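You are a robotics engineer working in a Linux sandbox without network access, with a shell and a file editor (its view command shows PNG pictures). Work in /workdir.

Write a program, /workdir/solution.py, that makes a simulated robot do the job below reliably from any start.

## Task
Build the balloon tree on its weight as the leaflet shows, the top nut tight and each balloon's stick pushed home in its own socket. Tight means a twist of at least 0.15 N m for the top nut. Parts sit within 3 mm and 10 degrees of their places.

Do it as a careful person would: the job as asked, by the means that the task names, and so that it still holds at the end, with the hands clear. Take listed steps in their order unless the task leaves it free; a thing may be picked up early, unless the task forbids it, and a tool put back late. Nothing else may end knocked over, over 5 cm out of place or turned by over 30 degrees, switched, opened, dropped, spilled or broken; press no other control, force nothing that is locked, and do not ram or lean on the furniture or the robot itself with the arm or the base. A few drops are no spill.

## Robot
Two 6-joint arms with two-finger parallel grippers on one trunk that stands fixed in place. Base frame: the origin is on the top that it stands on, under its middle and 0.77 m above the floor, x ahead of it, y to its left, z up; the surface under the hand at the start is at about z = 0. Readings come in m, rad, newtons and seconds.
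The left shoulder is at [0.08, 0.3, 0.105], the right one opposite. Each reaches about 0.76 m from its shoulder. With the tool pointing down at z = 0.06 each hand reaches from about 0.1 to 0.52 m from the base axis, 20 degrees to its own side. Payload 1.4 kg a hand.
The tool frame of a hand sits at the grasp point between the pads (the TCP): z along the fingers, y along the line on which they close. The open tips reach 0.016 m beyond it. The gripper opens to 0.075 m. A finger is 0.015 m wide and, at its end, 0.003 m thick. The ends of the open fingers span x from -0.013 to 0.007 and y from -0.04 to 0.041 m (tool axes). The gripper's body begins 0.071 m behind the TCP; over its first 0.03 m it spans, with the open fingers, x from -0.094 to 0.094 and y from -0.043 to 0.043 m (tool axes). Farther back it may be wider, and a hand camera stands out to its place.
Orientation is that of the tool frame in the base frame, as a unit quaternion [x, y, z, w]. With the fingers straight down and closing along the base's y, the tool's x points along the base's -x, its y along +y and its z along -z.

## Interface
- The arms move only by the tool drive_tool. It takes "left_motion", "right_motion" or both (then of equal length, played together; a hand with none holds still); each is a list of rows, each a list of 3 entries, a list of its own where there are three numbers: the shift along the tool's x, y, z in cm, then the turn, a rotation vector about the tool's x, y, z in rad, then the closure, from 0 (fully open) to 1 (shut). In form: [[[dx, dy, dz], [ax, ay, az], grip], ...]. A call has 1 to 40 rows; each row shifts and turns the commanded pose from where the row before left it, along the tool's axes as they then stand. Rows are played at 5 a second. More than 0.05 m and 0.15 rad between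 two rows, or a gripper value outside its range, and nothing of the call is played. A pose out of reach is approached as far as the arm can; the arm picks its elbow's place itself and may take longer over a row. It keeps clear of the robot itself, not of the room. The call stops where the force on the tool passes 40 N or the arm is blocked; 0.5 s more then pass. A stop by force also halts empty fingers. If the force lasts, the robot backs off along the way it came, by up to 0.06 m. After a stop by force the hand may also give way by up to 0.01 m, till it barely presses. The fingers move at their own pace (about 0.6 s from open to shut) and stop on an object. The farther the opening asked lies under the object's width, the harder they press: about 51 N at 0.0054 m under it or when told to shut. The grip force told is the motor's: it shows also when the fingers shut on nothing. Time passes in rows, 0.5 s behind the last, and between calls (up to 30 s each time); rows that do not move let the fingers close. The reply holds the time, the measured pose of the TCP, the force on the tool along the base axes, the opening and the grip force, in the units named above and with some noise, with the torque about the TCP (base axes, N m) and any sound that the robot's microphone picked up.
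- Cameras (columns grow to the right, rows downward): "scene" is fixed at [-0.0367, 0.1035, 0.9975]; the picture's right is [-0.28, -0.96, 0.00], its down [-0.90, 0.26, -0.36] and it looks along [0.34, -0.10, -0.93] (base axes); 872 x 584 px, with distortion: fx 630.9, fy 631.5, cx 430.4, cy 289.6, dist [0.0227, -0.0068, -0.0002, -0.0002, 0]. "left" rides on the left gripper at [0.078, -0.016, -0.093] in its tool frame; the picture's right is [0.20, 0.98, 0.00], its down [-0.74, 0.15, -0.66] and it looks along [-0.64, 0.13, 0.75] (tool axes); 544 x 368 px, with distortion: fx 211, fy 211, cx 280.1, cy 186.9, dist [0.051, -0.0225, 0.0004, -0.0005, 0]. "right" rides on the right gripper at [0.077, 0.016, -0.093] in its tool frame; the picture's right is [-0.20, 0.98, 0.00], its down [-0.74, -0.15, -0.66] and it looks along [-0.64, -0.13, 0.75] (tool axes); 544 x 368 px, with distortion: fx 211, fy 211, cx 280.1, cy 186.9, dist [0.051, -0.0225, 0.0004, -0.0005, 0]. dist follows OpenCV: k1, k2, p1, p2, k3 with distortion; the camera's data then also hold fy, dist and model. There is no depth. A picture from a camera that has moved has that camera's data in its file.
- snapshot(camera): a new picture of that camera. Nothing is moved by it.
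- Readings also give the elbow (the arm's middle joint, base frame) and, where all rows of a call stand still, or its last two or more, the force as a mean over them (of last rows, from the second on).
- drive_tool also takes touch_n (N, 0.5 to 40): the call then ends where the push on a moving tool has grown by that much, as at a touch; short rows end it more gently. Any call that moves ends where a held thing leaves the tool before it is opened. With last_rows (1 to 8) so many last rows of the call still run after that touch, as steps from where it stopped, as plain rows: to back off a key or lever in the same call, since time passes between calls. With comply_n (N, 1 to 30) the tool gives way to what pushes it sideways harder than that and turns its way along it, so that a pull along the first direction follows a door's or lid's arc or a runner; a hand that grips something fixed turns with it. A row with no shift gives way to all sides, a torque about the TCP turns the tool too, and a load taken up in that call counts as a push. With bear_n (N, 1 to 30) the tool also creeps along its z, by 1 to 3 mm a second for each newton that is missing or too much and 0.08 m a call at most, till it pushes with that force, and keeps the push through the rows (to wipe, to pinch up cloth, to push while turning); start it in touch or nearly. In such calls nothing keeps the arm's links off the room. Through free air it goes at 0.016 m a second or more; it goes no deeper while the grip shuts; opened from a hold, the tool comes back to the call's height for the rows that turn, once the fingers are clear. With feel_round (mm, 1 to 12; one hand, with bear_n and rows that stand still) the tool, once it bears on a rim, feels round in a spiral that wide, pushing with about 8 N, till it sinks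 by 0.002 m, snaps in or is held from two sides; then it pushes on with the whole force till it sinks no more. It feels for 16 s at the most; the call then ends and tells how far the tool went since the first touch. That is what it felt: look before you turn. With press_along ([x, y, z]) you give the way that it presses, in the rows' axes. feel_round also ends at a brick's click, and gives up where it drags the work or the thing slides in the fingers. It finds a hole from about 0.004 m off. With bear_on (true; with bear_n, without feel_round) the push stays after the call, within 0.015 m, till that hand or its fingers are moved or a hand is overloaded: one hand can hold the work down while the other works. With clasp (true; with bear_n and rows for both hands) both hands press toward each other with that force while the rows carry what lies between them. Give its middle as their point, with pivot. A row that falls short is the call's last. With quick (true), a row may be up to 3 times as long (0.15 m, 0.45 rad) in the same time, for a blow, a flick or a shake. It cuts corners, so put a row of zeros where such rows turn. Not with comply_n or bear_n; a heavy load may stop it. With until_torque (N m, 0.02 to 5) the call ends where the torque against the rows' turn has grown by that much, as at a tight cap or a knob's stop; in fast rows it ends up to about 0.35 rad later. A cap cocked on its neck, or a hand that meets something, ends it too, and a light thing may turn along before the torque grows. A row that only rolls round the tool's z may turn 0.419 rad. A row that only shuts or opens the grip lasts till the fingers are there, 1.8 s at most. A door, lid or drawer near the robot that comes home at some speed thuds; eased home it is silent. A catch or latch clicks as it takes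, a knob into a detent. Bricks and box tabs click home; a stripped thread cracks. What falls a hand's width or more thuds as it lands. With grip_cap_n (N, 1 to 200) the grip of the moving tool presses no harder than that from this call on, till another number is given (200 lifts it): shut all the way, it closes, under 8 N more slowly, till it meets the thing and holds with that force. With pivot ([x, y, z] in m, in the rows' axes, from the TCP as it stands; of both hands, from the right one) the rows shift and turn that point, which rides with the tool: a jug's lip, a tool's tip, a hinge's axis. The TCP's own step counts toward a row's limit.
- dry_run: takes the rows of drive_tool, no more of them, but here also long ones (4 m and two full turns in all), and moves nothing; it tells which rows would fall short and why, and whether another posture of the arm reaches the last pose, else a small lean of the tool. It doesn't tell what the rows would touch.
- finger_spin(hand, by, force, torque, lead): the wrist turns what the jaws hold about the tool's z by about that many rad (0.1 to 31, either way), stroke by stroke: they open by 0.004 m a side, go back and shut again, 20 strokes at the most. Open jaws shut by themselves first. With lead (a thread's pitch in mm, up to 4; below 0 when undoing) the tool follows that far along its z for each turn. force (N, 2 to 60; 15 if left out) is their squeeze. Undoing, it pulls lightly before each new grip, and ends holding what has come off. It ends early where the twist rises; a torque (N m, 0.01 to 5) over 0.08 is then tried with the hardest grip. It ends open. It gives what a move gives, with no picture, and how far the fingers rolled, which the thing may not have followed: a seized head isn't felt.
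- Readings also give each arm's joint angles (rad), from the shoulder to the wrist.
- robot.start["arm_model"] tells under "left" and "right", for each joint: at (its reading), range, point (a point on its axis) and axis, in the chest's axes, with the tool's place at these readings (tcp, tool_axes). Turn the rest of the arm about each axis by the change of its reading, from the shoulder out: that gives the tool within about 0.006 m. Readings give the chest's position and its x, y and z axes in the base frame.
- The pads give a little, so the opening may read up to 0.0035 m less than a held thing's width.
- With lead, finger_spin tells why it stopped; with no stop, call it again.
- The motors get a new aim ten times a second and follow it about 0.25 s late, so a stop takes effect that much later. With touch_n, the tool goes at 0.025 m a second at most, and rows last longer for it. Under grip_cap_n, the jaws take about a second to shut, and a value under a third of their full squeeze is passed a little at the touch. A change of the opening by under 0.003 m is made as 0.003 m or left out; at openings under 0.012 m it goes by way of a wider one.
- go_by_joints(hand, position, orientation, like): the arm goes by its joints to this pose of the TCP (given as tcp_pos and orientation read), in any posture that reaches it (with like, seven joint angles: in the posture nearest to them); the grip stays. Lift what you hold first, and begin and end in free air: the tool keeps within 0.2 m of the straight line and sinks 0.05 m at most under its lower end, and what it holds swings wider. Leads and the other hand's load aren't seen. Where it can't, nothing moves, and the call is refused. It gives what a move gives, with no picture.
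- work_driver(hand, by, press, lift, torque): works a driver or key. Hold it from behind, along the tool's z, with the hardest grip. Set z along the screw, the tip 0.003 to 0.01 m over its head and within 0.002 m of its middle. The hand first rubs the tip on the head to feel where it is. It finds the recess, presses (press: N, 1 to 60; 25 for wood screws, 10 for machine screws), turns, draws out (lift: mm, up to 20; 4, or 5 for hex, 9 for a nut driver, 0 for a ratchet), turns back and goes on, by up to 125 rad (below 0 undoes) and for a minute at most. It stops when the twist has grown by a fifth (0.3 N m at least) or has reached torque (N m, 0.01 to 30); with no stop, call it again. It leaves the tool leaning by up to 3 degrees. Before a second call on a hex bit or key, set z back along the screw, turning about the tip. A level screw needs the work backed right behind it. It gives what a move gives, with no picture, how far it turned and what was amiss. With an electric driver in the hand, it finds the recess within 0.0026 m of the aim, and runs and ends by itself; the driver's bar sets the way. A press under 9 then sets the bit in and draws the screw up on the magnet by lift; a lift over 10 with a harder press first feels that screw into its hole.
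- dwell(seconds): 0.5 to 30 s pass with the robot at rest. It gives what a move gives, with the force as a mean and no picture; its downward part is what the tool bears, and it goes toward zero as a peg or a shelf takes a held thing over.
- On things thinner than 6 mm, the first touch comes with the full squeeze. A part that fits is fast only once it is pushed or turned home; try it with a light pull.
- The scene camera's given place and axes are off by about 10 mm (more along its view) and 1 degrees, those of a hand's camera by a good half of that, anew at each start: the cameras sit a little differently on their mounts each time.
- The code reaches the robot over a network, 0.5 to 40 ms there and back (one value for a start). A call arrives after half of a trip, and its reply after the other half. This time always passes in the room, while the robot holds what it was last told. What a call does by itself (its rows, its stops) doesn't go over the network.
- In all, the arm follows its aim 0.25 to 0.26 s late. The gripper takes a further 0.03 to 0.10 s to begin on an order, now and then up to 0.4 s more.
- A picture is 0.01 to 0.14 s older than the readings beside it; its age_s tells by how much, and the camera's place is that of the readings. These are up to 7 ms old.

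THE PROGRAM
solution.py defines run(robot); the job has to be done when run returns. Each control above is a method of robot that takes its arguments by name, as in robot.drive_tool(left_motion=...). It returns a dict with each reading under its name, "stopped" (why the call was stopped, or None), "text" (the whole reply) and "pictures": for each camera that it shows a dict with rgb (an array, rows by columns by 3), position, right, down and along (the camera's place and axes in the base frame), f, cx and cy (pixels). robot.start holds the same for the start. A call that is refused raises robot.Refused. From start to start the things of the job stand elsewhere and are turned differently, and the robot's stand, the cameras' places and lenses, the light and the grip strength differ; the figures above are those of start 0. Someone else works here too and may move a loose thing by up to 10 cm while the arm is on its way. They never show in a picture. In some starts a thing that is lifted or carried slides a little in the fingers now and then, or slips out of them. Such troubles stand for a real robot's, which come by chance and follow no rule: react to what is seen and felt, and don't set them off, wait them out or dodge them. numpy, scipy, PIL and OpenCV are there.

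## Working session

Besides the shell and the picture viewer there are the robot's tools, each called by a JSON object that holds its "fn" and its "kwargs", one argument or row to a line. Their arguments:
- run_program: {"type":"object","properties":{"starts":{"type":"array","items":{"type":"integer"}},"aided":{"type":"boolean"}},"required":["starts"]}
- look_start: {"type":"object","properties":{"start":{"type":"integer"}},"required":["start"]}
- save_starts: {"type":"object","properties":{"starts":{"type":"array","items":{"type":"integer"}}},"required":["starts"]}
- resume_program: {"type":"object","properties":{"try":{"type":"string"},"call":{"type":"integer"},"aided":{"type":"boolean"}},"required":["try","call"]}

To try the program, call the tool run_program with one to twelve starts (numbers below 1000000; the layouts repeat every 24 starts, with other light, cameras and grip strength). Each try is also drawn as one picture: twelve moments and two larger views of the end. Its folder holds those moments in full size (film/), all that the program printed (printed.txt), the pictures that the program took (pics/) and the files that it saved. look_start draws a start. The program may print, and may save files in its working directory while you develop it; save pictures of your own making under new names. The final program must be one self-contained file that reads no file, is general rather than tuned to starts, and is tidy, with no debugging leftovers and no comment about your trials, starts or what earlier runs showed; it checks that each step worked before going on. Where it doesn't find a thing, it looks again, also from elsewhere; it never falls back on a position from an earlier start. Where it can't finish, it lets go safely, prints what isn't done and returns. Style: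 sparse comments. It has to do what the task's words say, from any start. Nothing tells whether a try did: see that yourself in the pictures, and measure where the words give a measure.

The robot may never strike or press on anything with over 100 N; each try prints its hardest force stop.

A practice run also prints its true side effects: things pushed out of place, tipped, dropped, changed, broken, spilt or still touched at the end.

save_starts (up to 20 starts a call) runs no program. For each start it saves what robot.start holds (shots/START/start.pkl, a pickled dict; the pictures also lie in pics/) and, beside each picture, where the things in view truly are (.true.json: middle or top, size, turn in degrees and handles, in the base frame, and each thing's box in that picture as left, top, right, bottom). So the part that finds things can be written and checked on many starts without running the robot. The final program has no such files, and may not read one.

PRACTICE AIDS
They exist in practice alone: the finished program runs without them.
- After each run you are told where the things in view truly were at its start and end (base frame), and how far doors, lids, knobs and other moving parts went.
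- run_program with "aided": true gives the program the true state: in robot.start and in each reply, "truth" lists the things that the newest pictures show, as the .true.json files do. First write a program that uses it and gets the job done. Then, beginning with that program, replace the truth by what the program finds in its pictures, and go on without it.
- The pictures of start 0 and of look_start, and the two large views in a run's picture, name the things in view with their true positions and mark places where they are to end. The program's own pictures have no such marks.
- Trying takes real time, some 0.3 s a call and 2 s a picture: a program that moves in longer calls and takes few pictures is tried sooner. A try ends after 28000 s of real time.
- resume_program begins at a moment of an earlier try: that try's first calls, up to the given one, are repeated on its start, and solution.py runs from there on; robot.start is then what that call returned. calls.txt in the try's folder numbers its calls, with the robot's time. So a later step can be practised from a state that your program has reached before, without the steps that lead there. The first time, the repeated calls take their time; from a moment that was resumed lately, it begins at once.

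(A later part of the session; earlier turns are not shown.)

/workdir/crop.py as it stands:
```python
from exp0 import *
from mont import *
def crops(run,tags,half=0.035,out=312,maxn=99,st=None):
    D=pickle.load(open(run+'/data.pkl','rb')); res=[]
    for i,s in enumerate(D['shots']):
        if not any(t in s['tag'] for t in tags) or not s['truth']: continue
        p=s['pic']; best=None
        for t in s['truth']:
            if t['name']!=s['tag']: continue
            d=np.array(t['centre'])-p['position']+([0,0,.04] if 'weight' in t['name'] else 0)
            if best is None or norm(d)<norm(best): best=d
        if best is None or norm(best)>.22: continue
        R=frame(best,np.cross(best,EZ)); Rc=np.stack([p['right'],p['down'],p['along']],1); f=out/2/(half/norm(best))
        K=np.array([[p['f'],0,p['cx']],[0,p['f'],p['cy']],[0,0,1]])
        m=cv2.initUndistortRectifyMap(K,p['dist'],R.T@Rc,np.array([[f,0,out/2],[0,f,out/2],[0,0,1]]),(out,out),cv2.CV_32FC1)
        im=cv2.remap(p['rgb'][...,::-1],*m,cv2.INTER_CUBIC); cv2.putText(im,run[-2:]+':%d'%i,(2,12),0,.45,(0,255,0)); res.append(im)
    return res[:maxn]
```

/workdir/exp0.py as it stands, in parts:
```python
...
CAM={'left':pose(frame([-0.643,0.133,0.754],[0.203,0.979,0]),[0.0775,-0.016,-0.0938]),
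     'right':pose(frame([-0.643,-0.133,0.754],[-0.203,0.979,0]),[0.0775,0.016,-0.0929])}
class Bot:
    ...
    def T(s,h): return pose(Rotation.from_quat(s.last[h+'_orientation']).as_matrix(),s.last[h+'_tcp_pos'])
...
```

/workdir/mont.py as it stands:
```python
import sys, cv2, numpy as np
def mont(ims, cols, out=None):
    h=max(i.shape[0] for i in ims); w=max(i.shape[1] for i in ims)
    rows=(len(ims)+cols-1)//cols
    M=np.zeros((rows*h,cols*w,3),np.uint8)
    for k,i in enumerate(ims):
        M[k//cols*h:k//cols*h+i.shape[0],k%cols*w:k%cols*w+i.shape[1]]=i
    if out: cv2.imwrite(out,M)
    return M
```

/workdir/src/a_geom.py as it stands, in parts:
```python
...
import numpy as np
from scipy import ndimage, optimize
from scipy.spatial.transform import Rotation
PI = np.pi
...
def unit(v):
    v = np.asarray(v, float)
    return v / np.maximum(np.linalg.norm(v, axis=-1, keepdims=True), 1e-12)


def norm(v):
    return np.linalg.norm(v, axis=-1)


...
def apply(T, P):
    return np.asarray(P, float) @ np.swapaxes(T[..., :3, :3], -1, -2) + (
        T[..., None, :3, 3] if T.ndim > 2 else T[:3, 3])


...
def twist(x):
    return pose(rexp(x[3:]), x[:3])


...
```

View /workdir/v/a.png

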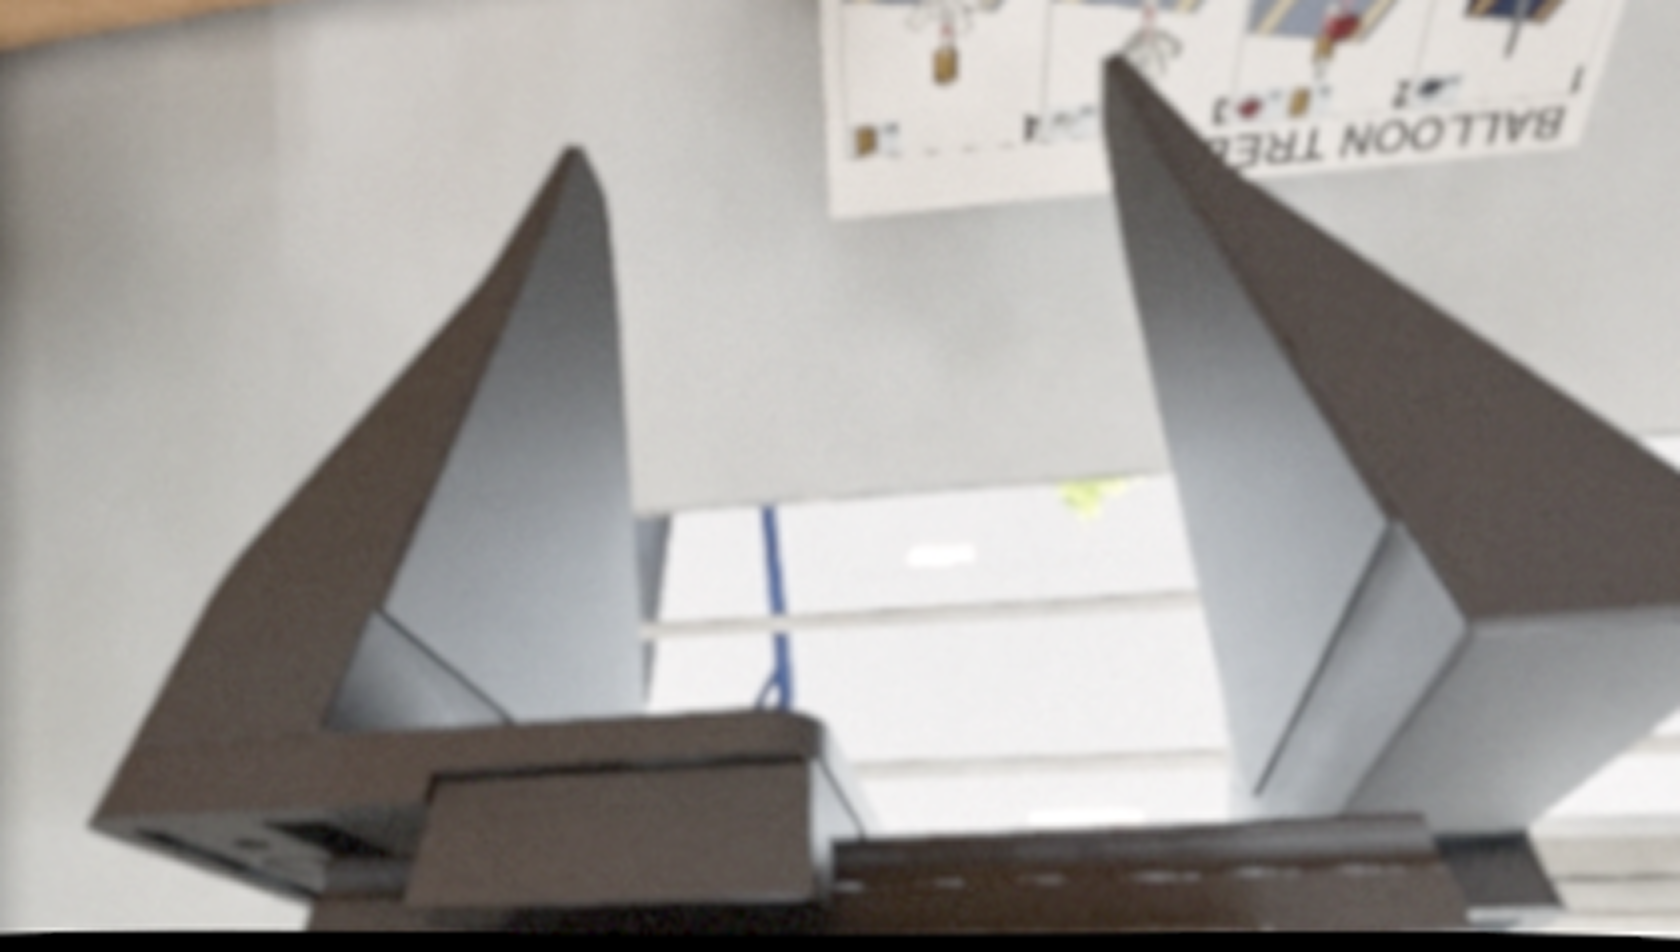

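View /workdir/v/b.png

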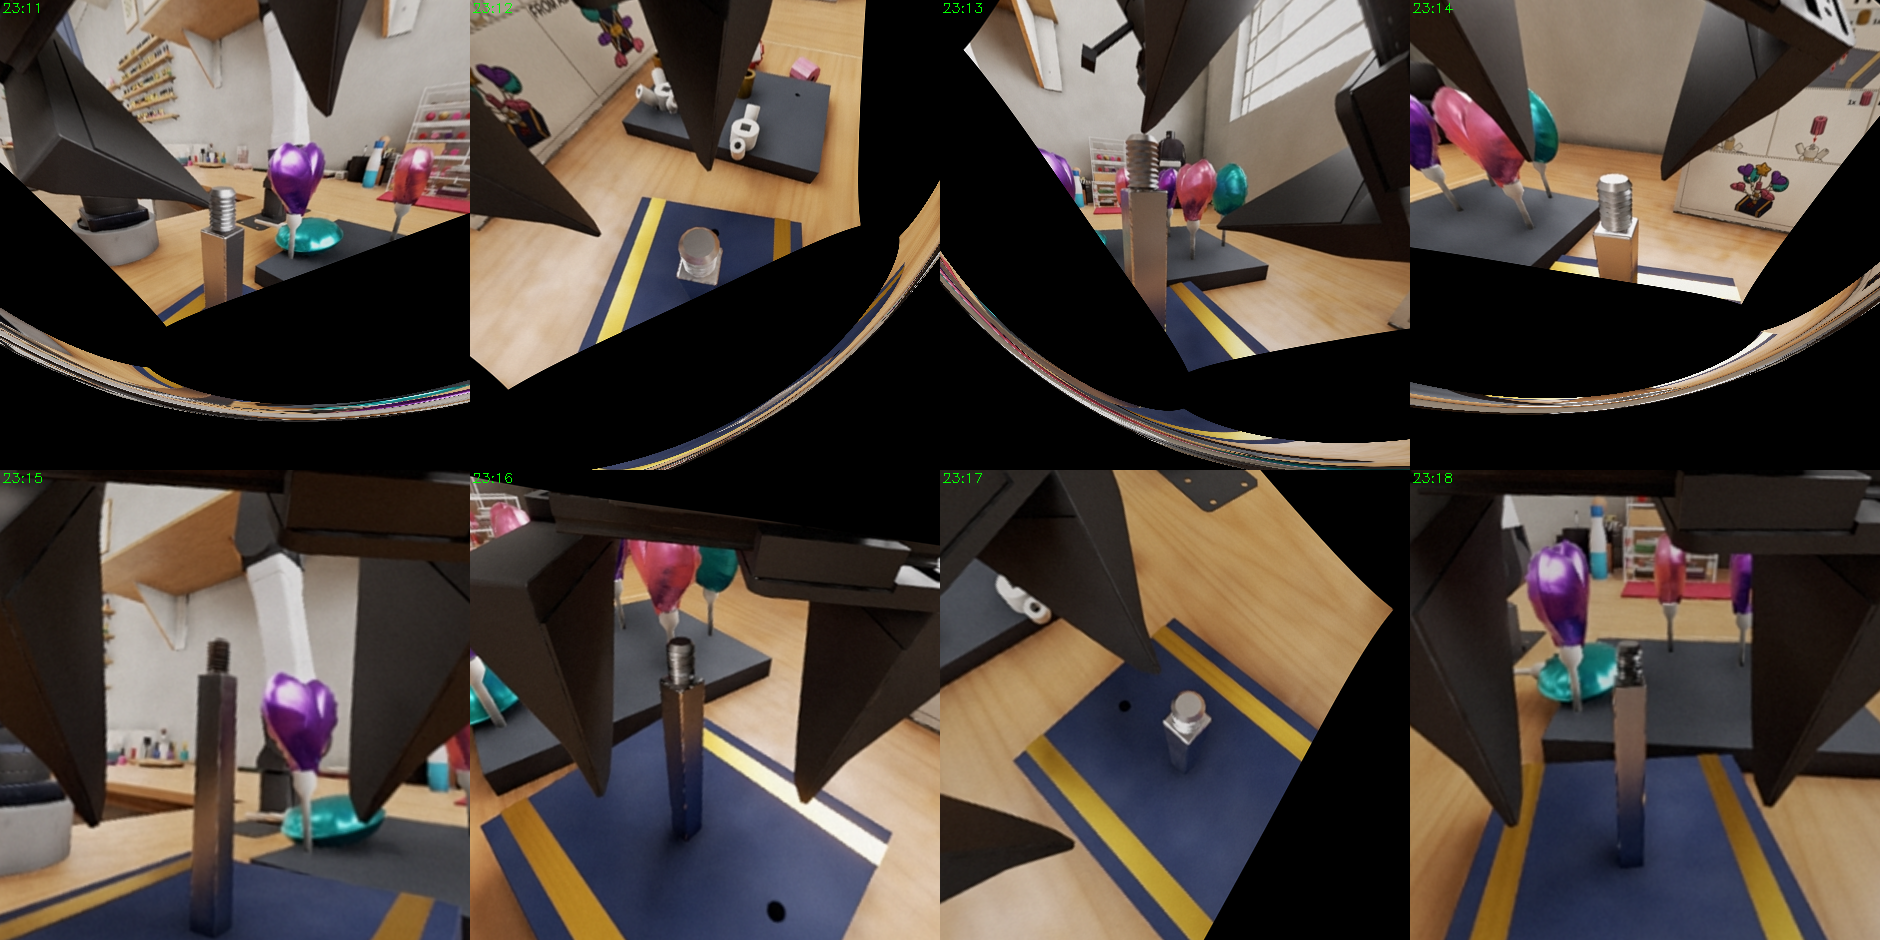

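```bash
cd /workdir; sed -i 's/^from scipy import ndimage, optimize/from scipy import ndimage, optimize\nfrom scipy.spatial import ConvexHull/' src/a_geom.py
cat > src/b_shape.py <<'E'


# ---------------------------------------------------------------- solid models

def circle(radius, z, n=24):
    a = (np.arange(n) + 0.5) * 2 * PI / n
    return np.c_[radius * np.cos(a), radius * np.sin(a), np.full(n, z)]


def drum(r0, z0, r1, z1, n=24):
    return np.vstack([circle(r0, z0, n), circle(r1, z1, n)])


def brick(x, y, z):
    return np.array([[a, b, c] for a in x for b in y for c in z], float)


def square(half, z):
    return circle(half * np.sqrt(2), z, 4)


class Shape:
    """A union of convex solids, with sample points on every edge that a picture can show."""

    def __init__(self, step):
        self.step, self.solids, self.rows = step, [], []

    def edge(self, a, b, n1, n2, sharp, paint, slop):
        length = norm(b - a)
        n = max(1, int(round(length / self.step)))
        for s in (np.arange(n) + 0.5) / n:
            self.rows.append(np.r_[a + s * (b - a), (b - a) / length, n1, n2,
                                   sharp, PAINTS.index(paint), slop, length / n])

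    def solid(self, points, paint=None, slop=1e-4, creases=True, at=np.eye(4)):
        points = apply(at, points)
        hull = ConvexHull(points)
        planes = hull.equations[np.unique(hull.equations.round(5), axis=0, return_index=True)[1]]
        corners = points[hull.vertices]
        middle = (corners.min(0) + corners.max(0)) / 2
        self.solids.append((planes, middle, norm(corners - middle).max(), corners))
        for i, others in enumerate(hull.neighbors if paint else []):
            for k, j in enumerate(others):
                n1, n2 = hull.equations[i, :3], hull.equations[j, :3]
                if j > i and n1 @ n2 < 0.99999:
                    a, b = points[np.delete(hull.simplices[i], k)]
                    self.edge(a, b, n1, n2, creases and n1 @ n2 < 0.6, paint, slop)
        return self

    def outline(self, points, normal, paint, closed=True, slop=1e-4, at=np.eye(4)):
        """A hole's rim or a printed line; the paint lies to the right, seen against the normal."""
        points, normal = apply(at, points), at[:3, :3] @ normal
        ends = np.roll(points, -1, 0) if closed else points[1:]
        for a, b in zip(points, ends):
            self.edge(a, b, normal, normal, 2, paint, slop)
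        return self

    def done(self):
        rows = np.array(self.rows).reshape(-1, 16)
        self.P, self.T, self.N1, self.N2 = (rows[:, k:k + 3] for k in (0, 3, 6, 9))
        self.sharp, self.paint = rows[:, 12].astype(int), rows[:, 13].astype(int)
        self.slop, self.length = rows[:, 14], rows[:, 15]
        self.corners = np.vstack([s[3] for s in self.solids])
        self.middle = (self.corners.min(0) + self.corners.max(0)) / 2
        self.radius = norm(self.corners - self.middle).max()
        return self

    def contour(self, eye):
        """Edge samples that face the eye, and for each the side on which its paint lies."""
        to_eye = unit(eye - self.P)
        f1, f2 = np.sum(self.N1 * to_eye, 1), np.sum(self.N2 * to_eye, 1)
        rim = (f1 > 0) != (f2 > 0)
        crease = (self.sharp > 0) & (np.minimum(f1, f2) > 0.12)
        i = np.flatnonzero(rim | crease)
        outward = np.where(self.sharp[i, None] == 2, np.cross(self.N1[i], self.T[i]),
                           self.N1[i] + self.N2[i])
        return i, outward, rim[i] | (self.sharp[i] == 2)

    def hides(self, eye, P, grow=-2e-4):
        """Whether the lines from the eye to the points pass through the shape."""
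        hit = np.zeros(len(P), bool)
        D = P - eye
        DD = np.sum(D * D, 1)

        def passing(middle, radius):
            s = np.clip(D @ (middle - eye) / DD, 0, 1)
            return norm(eye + s[:, None] * D - middle) < radius + max(grow, 0)

        if not passing(self.middle, self.radius).any():
            return hit
        for planes, middle, radius, _ in self.solids:
            i = np.flatnonzero(passing(middle, radius) & ~hit)
            if len(i):
                height = planes[:, :3] @ eye + planes[:, 3] - grow
                rate = D[i] @ planes[:, :3].T
                s = -height / np.where(np.abs(rate) < 1e-12, 1e-12, rate)
                enter = np.where(rate < 0, s, 0).max(1)
                leave = np.where(rate >= 0, s, 1).min(1)
                hit[i] = np.maximum(enter, 0) < np.minimum(leave, 1)
        return hit

    def distance(self, P, reach=0.04):
        """Distance of points from the shape: never too large, and cut off at reach."""
        d = np.full(len(P), reach)
        near = np.flatnonzero(norm(P - self.middle) < self.radius + reach)
        Q = P[near]
        for planes, middle, radius, _ in self.solids if len(near) else []:
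            ball = norm(Q - middle) - radius
            i = np.flatnonzero(ball < reach)
            if len(i):
                gap = np.maximum((Q[i] @ planes[:, :3].T + planes[:, 3]).max(1), ball[i])
                d[near[i]] = np.minimum(d[near[i]], gap)
        return d
E
cat > fing.py <<'E'
from crop import *
# back-project hand-picked finger corners of start 8's right camera
px=lambda u,v:np.array([(u+.5)/4-.5+80,(v+.5)/4-.5+130])
A=dict(tipF=(580,147),tipB=(606,200),baseF=(325,725),mid=(378,610),back=(643,690),midB=(515,720))
B=dict(tipF=(1108,58),tipB=(1104,135),baseF=(1470,628),mid=(1393,520),back=(1226,740),midB=(1256,795))
def ray(C,p): return C[:3,:3]@np.r_[(p-[280.1,186.9])/211,1]
def res(x):
    C=CAM['right']@twist(x); r=[]
    for k in('tipF','tipB','baseF','mid'):
        P=[C[:3,3]+d*(y-C[1,3])/d[1] for d,y in((ray(C,px(*A[k])),-.0375),(ray(C,px(*B[k])),.0375))]
        r+=list((P[0]-P[1])[[0,2]]/.001)
        if k=='tipF': r+=[(P[0][2]-.016)/.0003,(P[0][0]-.006)/.001]
    return np.r_[r,x/([.005]*3+[.01]*3)]
x=optimize.least_squares(res,np.zeros(6),x_scale=.01).x;C=CAM['right']@twist(x);print(x,C[:3,3])
for S,y in((A,-.0375),(B,.0375)):
    for k,p in S.items(): d=ray(C,px(*p)); print(k,(C[:3,3]+d*(y-C[1,3])/d[1])*1e3)
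for p in[(570,148),(480,285),(228,578),(133,748),(90,826),(1122,55),(1240,175),(1680,470),(1680,605),(815,725),(812,895),(835,845),(1425,815)]:
    d=ray(C,px(*p)); print(p,(C[:3,3]+d*(.007-C[0,3])/d[0])*1e3)
for p in [(620,350),(632,500),(1130,260),(1170,460),(1200,620)]:
    d=ray(C,px(*p));y=.0375*np.sign(p[0]-900); print(p,(C[:3,3]+d*(y-C[1,3])/d[1])*1e3)
E
python3 fing.py
```

```text
[-0.0061  0.0009  0.0115 -0.001   0.0055 -0.0089] [ 0.0707  0.0084 -0.0848]
tipF [  6.2719 -37.5     15.9709]
tipB [ -4.4693 -37.5     16.6625]
baseF [ 12.6769 -37.5    -62.9064]
mid [ 11.7287 -37.5    -54.3142]
back [-47.9487 -37.5    -38.6198]
midB [-14.2018 -37.5    -53.6442]
tipF [ 6.715  37.5    15.6948]
tipB [-6.1417 37.5    15.8671]
baseF [ 13.1388  37.5    -62.5293]
mid [ 11.5299  37.5    -54.6203]
back [-54.0186  37.5    -47.4551]
midB [-48.8331  37.5    -54.7017]
(570, 148) [  7.     -38.5469  15.0038]
(480, 285) [  7.     -44.1729 -11.9756]
(228, 578) [  7.     -58.0693 -47.4494]
(133, 748) [  7.     -58.5266 -61.3906]
(90, 826) [  7.     -58.6453 -66.6082]
(1122, 55) [ 7.     39.2324 15.4128]
(1240, 175) [  7.      44.0406 -12.0815]
(1680, 470) [  7.      59.7202 -50.5986]
(1680, 605) [  7.      53.2971 -59.7453]
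(815, 725) [  7.      -3.2582 -63.198 ]
(812, 895) [  7.      -3.5436 -72.6561]
(835, 845) [  7.      -2.043  -70.1797]
(1425, 815) [  7.      32.6718 -70.2035]
(620, 350) [-19.666  -37.5     -0.8585]
(632, 500) [-33.3805 -37.5    -17.9131]
(1130, 260) [-16.9476  37.5      0.8521]
(1170, 460) [-33.4163  37.5    -20.6082]
(1200, 620) [-46.4685  37.5    -35.9492]
```

```bash
cd /workdir && ls && cat dev.py && cat src/a_geom.py && cat src/b_shape.py
```

```text
__pycache__
crop.py
dev.py
exp0.py
fing.py
fit1.py
kin0.py
mont.py
pics
runs
sfm.py
shots
solution.py
src
start0
truth.py
v
import glob,sys,pickle,json,os
def load(g, upto='zz'):
    for f in sorted(glob.glob('/workdir/src/*.py')):
        if os.path.basename(f)[:len(upto)]<=upto: exec(compile(open(f).read(),f,'exec'),g)
    g['np'].set_printoptions(precision=4,suppress=True,linewidth=200)
import time

import cv2
import numpy as np
from scipy import ndimage, optimize
from scipy.spatial import ConvexHull
from scipy.spatial.transform import Rotation

PI = np.pi
EX, EY, EZ = np.eye(3)


# ---------------------------------------------------------------- geometry

def unit(v):
    v = np.asarray(v, float)
    return v / np.maximum(np.linalg.norm(v, axis=-1, keepdims=True), 1e-12)


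def norm(v):
    return np.linalg.norm(v, axis=-1)


def wrap(a, period=2 * PI):
    return (a + period / 2) % period - period / 2


def axis_turn(k, a):
    a = np.asarray(a, float)
    R = np.zeros(a.shape + (3, 3))
    i, j = (k + 1) % 3, (k + 2) % 3
    R[..., k, k] = 1
    R[..., i, i] = R[..., j, j] = np.cos(a)
    R[..., j, i] = np.sin(a)
    R[..., i, j] = -R[..., j, i]
    return R


def rx(a):
    return axis_turn(0, a)


def ry(a):
    return axis_turn(1, a)


def rz(a):
    return axis_turn(2, a)


def rexp(v):
    return cv2.Rodrigues(np.asarray(v, float).reshape(3, 1))[0]


def rlog(R):
    return Rotation.from_matrix(R).as_rotvec()


def pose(R=None, p=(0, 0, 0)):
    R = np.eye(3) if R is None else np.asarray(R, float)
    p = np.asarray(p, float)
    T = np.zeros(np.broadcast_shapes(R.shape[:-2], p.shape[:-1]) + (4, 4))
    T[..., :3, :3], T[..., :3, 3], T[..., 3, 3] = R, p, 1
    return T


def inv(T):
    Rt = np.swapaxes(T[..., :3, :3], -1, -2)
    return pose(Rt, -(Rt @ T[..., :3, 3:])[..., 0])


def apply(T, P):
    return np.asarray(P, float) @ np.swapaxes(T[..., :3, :3], -1, -2) + (
        T[..., None, :3, 3] if T.ndim > 2 else T[:3, 3])


def shifted(T, d):
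    return pose(None, d) @ T


def twist(x):
    return pose(rexp(x[3:]), x[:3])


def untwist(T):
    return np.r_[T[:3, 3], rlog(T[:3, :3])]


def frame(z, x):
    z = unit(z)
    y = unit(np.cross(z, x))
    return np.stack([np.cross(y, z), y, np.broadcast_to(z, y.shape)], -1)


def swing(a, b):
    """The shortest rotation that takes direction a to direction b."""
    n = np.cross(unit(a), unit(b))
    return rexp(unit(n) * np.arctan2(norm(n), unit(a) @ unit(b)))


def angle(a, b):
    return np.arccos(np.clip(np.sum(unit(a) * unit(b), -1), -1, 1))


def heading(v):
    return np.arctan2(v[..., 1], v[..., 0])


def blend(A, B, s):
    w = rlog(A[:3, :3].T @ B[:3, :3])
    return pose(A[:3, :3] @ rexp(w * s), A[:3, 3] + s * (B[:3, 3] - A[:3, 3]))


# ---------------------------------------------------------------- arm kinematics

BASE = np.array([0.06, -0.3, 0.105])
UPPER, FOREARM, WRIST = 0.264, np.array([-0.06, 0, 0.245]), 0.074
TCP = np.array([0.044, 0, 0.1663])
Q_LOW = np.array([-2.583, -1.536, 0.035, -1.536, 0.035, -2.059])
Q_HIGH = np.array([3.019, 2.059, 3.054, 1.536, 3.107, 2.059])
MIRROR = np.diag([1., -1, 1, 1])


def mirrored(hand, T):
    return MIRROR @ T @ MIRROR if hand == 'left' else T


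def links(hand, q):
    """Frames of the six links; the last one is the tool's."""
    q = np.asarray(q, float)
    R1 = rz(q[..., 0])
    R2 = R1 @ ry(q[..., 1])
    R3 = R2 @ ry(q[..., 2])
    R4 = R3 @ ry(q[..., 3])
    R5 = R4 @ rx(q[..., 4] - PI / 2)
    R6 = R5 @ rz(q[..., 5])
    p2 = BASE + 0.02 * R1[..., 0]
    p3 = p2 + UPPER * R2[..., 2]
    p4 = p3 + R3 @ FOREARM
    p5 = p4 + WRIST * R4[..., 2]
    chain = zip((R1, R2, R3, R4, R5, R6), (BASE, p2, p3, p4, p5, p5 + R6 @ TCP))
    return [mirrored(hand, pose(R, p)) for R, p in chain]


def fk(hand, q):
    return links(hand, q)[5]


def ik(hand, T):
    """Joint angles for tool poses, and how far (rad) they stay inside their ranges."""
    T = mirrored(hand, T)
    R = T[..., :3, :3]
    w = T[..., :3, 3] - R @ TCP - BASE
    q1 = heading(w)
    L = rz(-q1) @ R
    side = -np.arcsin(np.clip(L[..., 1, 2], -1, 1))
    pitch = wrap(np.arctan2(L[..., 0, 2], L[..., 2, 2]) - 2) + 2
    M = rx(-side) @ ry(-pitch) @ L
    q6 = np.arctan2(M[..., 1, 0], M[..., 0, 0])
    r = np.hypot(w[..., 0], w[..., 1]) - 0.02 - WRIST * np.sin(pitch)
    z = w[..., 2] - WRIST * np.cos(pitch)
    fore = norm(FOREARM)
    c = (r * r + z * z - UPPER ** 2 - fore ** 2) / (2 * UPPER * fore)
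    bend = np.arccos(np.clip(c, -1, 1))
    q2 = np.arctan2(r, z) - np.arctan2(fore * np.sin(bend), UPPER + fore * np.cos(bend))
    q3 = bend + np.arctan2(-FOREARM[0], FOREARM[2])
    q = np.stack([q1, q2, q3, pitch - q2 - q3, side + PI / 2, q6], -1)
    slack = np.minimum(q - Q_LOW, Q_HIGH - q).min(-1)
    return q, np.minimum(slack, np.minimum(bend - 0.25, 1 - c))


def jacobian(hand, q):
    """Shift and turn of the tool (base axes) for each joint."""
    T = fk(hand, np.vstack([q, q + 1e-5 * np.eye(6)]))
    turn = Rotation.from_matrix(T[1:, :3, :3] @ T[0, :3, :3].T).as_rotvec()
    return np.hstack([T[1:, :3, 3] - T[0, :3, 3], turn]).T / 1e-5


# ---------------------------------------------------------------- solid models

def circle(radius, z, n=24):
    a = (np.arange(n) + 0.5) * 2 * PI / n
    return np.c_[radius * np.cos(a), radius * np.sin(a), np.full(n, z)]


def drum(r0, z0, r1, z1, n=24):
    return np.vstack([circle(r0, z0, n), circle(r1, z1, n)])


def brick(x, y, z):
    return np.array([[a, b, c] for a in x for b in y for c in z], float)


def square(half, z):
    return circle(half * np.sqrt(2), z, 4)


class Shape:
    """A union of convex solids, with sample points on every edge that a picture can show."""

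    def __init__(self, step):
        self.step, self.solids, self.rows = step, [], []

    def edge(self, a, b, n1, n2, sharp, paint, slop):
        length = norm(b - a)
        n = max(1, int(round(length / self.step)))
        for s in (np.arange(n) + 0.5) / n:
            self.rows.append(np.r_[a + s * (b - a), (b - a) / length, n1, n2,
                                   sharp, PAINTS.index(paint), slop, length / n])

    def solid(self, points, paint=None, slop=1e-4, creases=True, at=np.eye(4)):
        points = apply(at, points)
        hull = ConvexHull(points)
        planes = hull.equations[np.unique(hull.equations.round(5), axis=0, return_index=True)[1]]
        corners = points[hull.vertices]
        middle = (corners.min(0) + corners.max(0)) / 2
        self.solids.append((planes, middle, norm(corners - middle).max(), corners))
        for i, others in enumerate(hull.neighbors if paint else []):
            for k, j in enumerate(others):
                n1, n2 = hull.equations[i, :3], hull.equations[j, :3]
                if j > i and n1 @ n2 < 0.99999:
                    a, b = points[np.delete(hull.simplices[i], k)]
                    self.edge(a, b, n1, n2, creases and n1 @ n2 < 0.6, paint, slop)
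        return self

    def outline(self, points, normal, paint, closed=True, slop=1e-4, at=np.eye(4)):
        """A hole's rim or a printed line; the paint lies to the right, seen against the normal."""
        points, normal = apply(at, points), at[:3, :3] @ normal
        ends = np.roll(points, -1, 0) if closed else points[1:]
        for a, b in zip(points, ends):
            self.edge(a, b, normal, normal, 2, paint, slop)
        return self

    def done(self):
        rows = np.array(self.rows).reshape(-1, 16)
        self.P, self.T, self.N1, self.N2 = (rows[:, k:k + 3] for k in (0, 3, 6, 9))
        self.sharp, self.paint = rows[:, 12].astype(int), rows[:, 13].astype(int)
        self.slop, self.length = rows[:, 14], rows[:, 15]
        self.corners = np.vstack([s[3] for s in self.solids])
        self.middle = (self.corners.min(0) + self.corners.max(0)) / 2
        self.radius = norm(self.corners - self.middle).max()
        return self

    def contour(self, eye):
        """Edge samples that face the eye, and for each the side on which its paint lies."""
        to_eye = unit(eye - self.P)
        f1, f2 = np.sum(self.N1 * to_eye, 1), np.sum(self.N2 * to_eye, 1)
        rim = (f1 > 0) != (f2 > 0)
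        crease = (self.sharp > 0) & (np.minimum(f1, f2) > 0.12)
        i = np.flatnonzero(rim | crease)
        outward = np.where(self.sharp[i, None] == 2, np.cross(self.N1[i], self.T[i]),
                           self.N1[i] + self.N2[i])
        return i, outward, rim[i] | (self.sharp[i] == 2)

    def hides(self, eye, P, grow=-2e-4):
        """Whether the lines from the eye to the points pass through the shape."""
        hit = np.zeros(len(P), bool)
        D = P - eye
        DD = np.sum(D * D, 1)

        def passing(middle, radius):
            s = np.clip(D @ (middle - eye) / DD, 0, 1)
            return norm(eye + s[:, None] * D - middle) < radius + max(grow, 0)

        if not passing(self.middle, self.radius).any():
            return hit
        for planes, middle, radius, _ in self.solids:
            i = np.flatnonzero(passing(middle, radius) & ~hit)
            if len(i):
                height = planes[:, :3] @ eye + planes[:, 3] - grow
                rate = D[i] @ planes[:, :3].T
                s = -height / np.where(np.abs(rate) < 1e-12, 1e-12, rate)
                enter = np.where(rate < 0, s, 0).max(1)
                leave = np.where(rate >= 0, s, 1).min(1)
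                hit[i] = np.maximum(enter, 0) < np.minimum(leave, 1)
        return hit

    def distance(self, P, reach=0.04):
        """Distance of points from the shape: never too large, and cut off at reach."""
        d = np.full(len(P), reach)
        near = np.flatnonzero(norm(P - self.middle) < self.radius + reach)
        Q = P[near]
        for planes, middle, radius, _ in self.solids if len(near) else []:
            ball = norm(Q - middle) - radius
            i = np.flatnonzero(ball < reach)
            if len(i):
                gap = np.maximum((Q[i] @ planes[:, :3].T + planes[:, 3]).max(1), ball[i])
                d[near[i]] = np.minimum(d[near[i]], gap)
        return d
```

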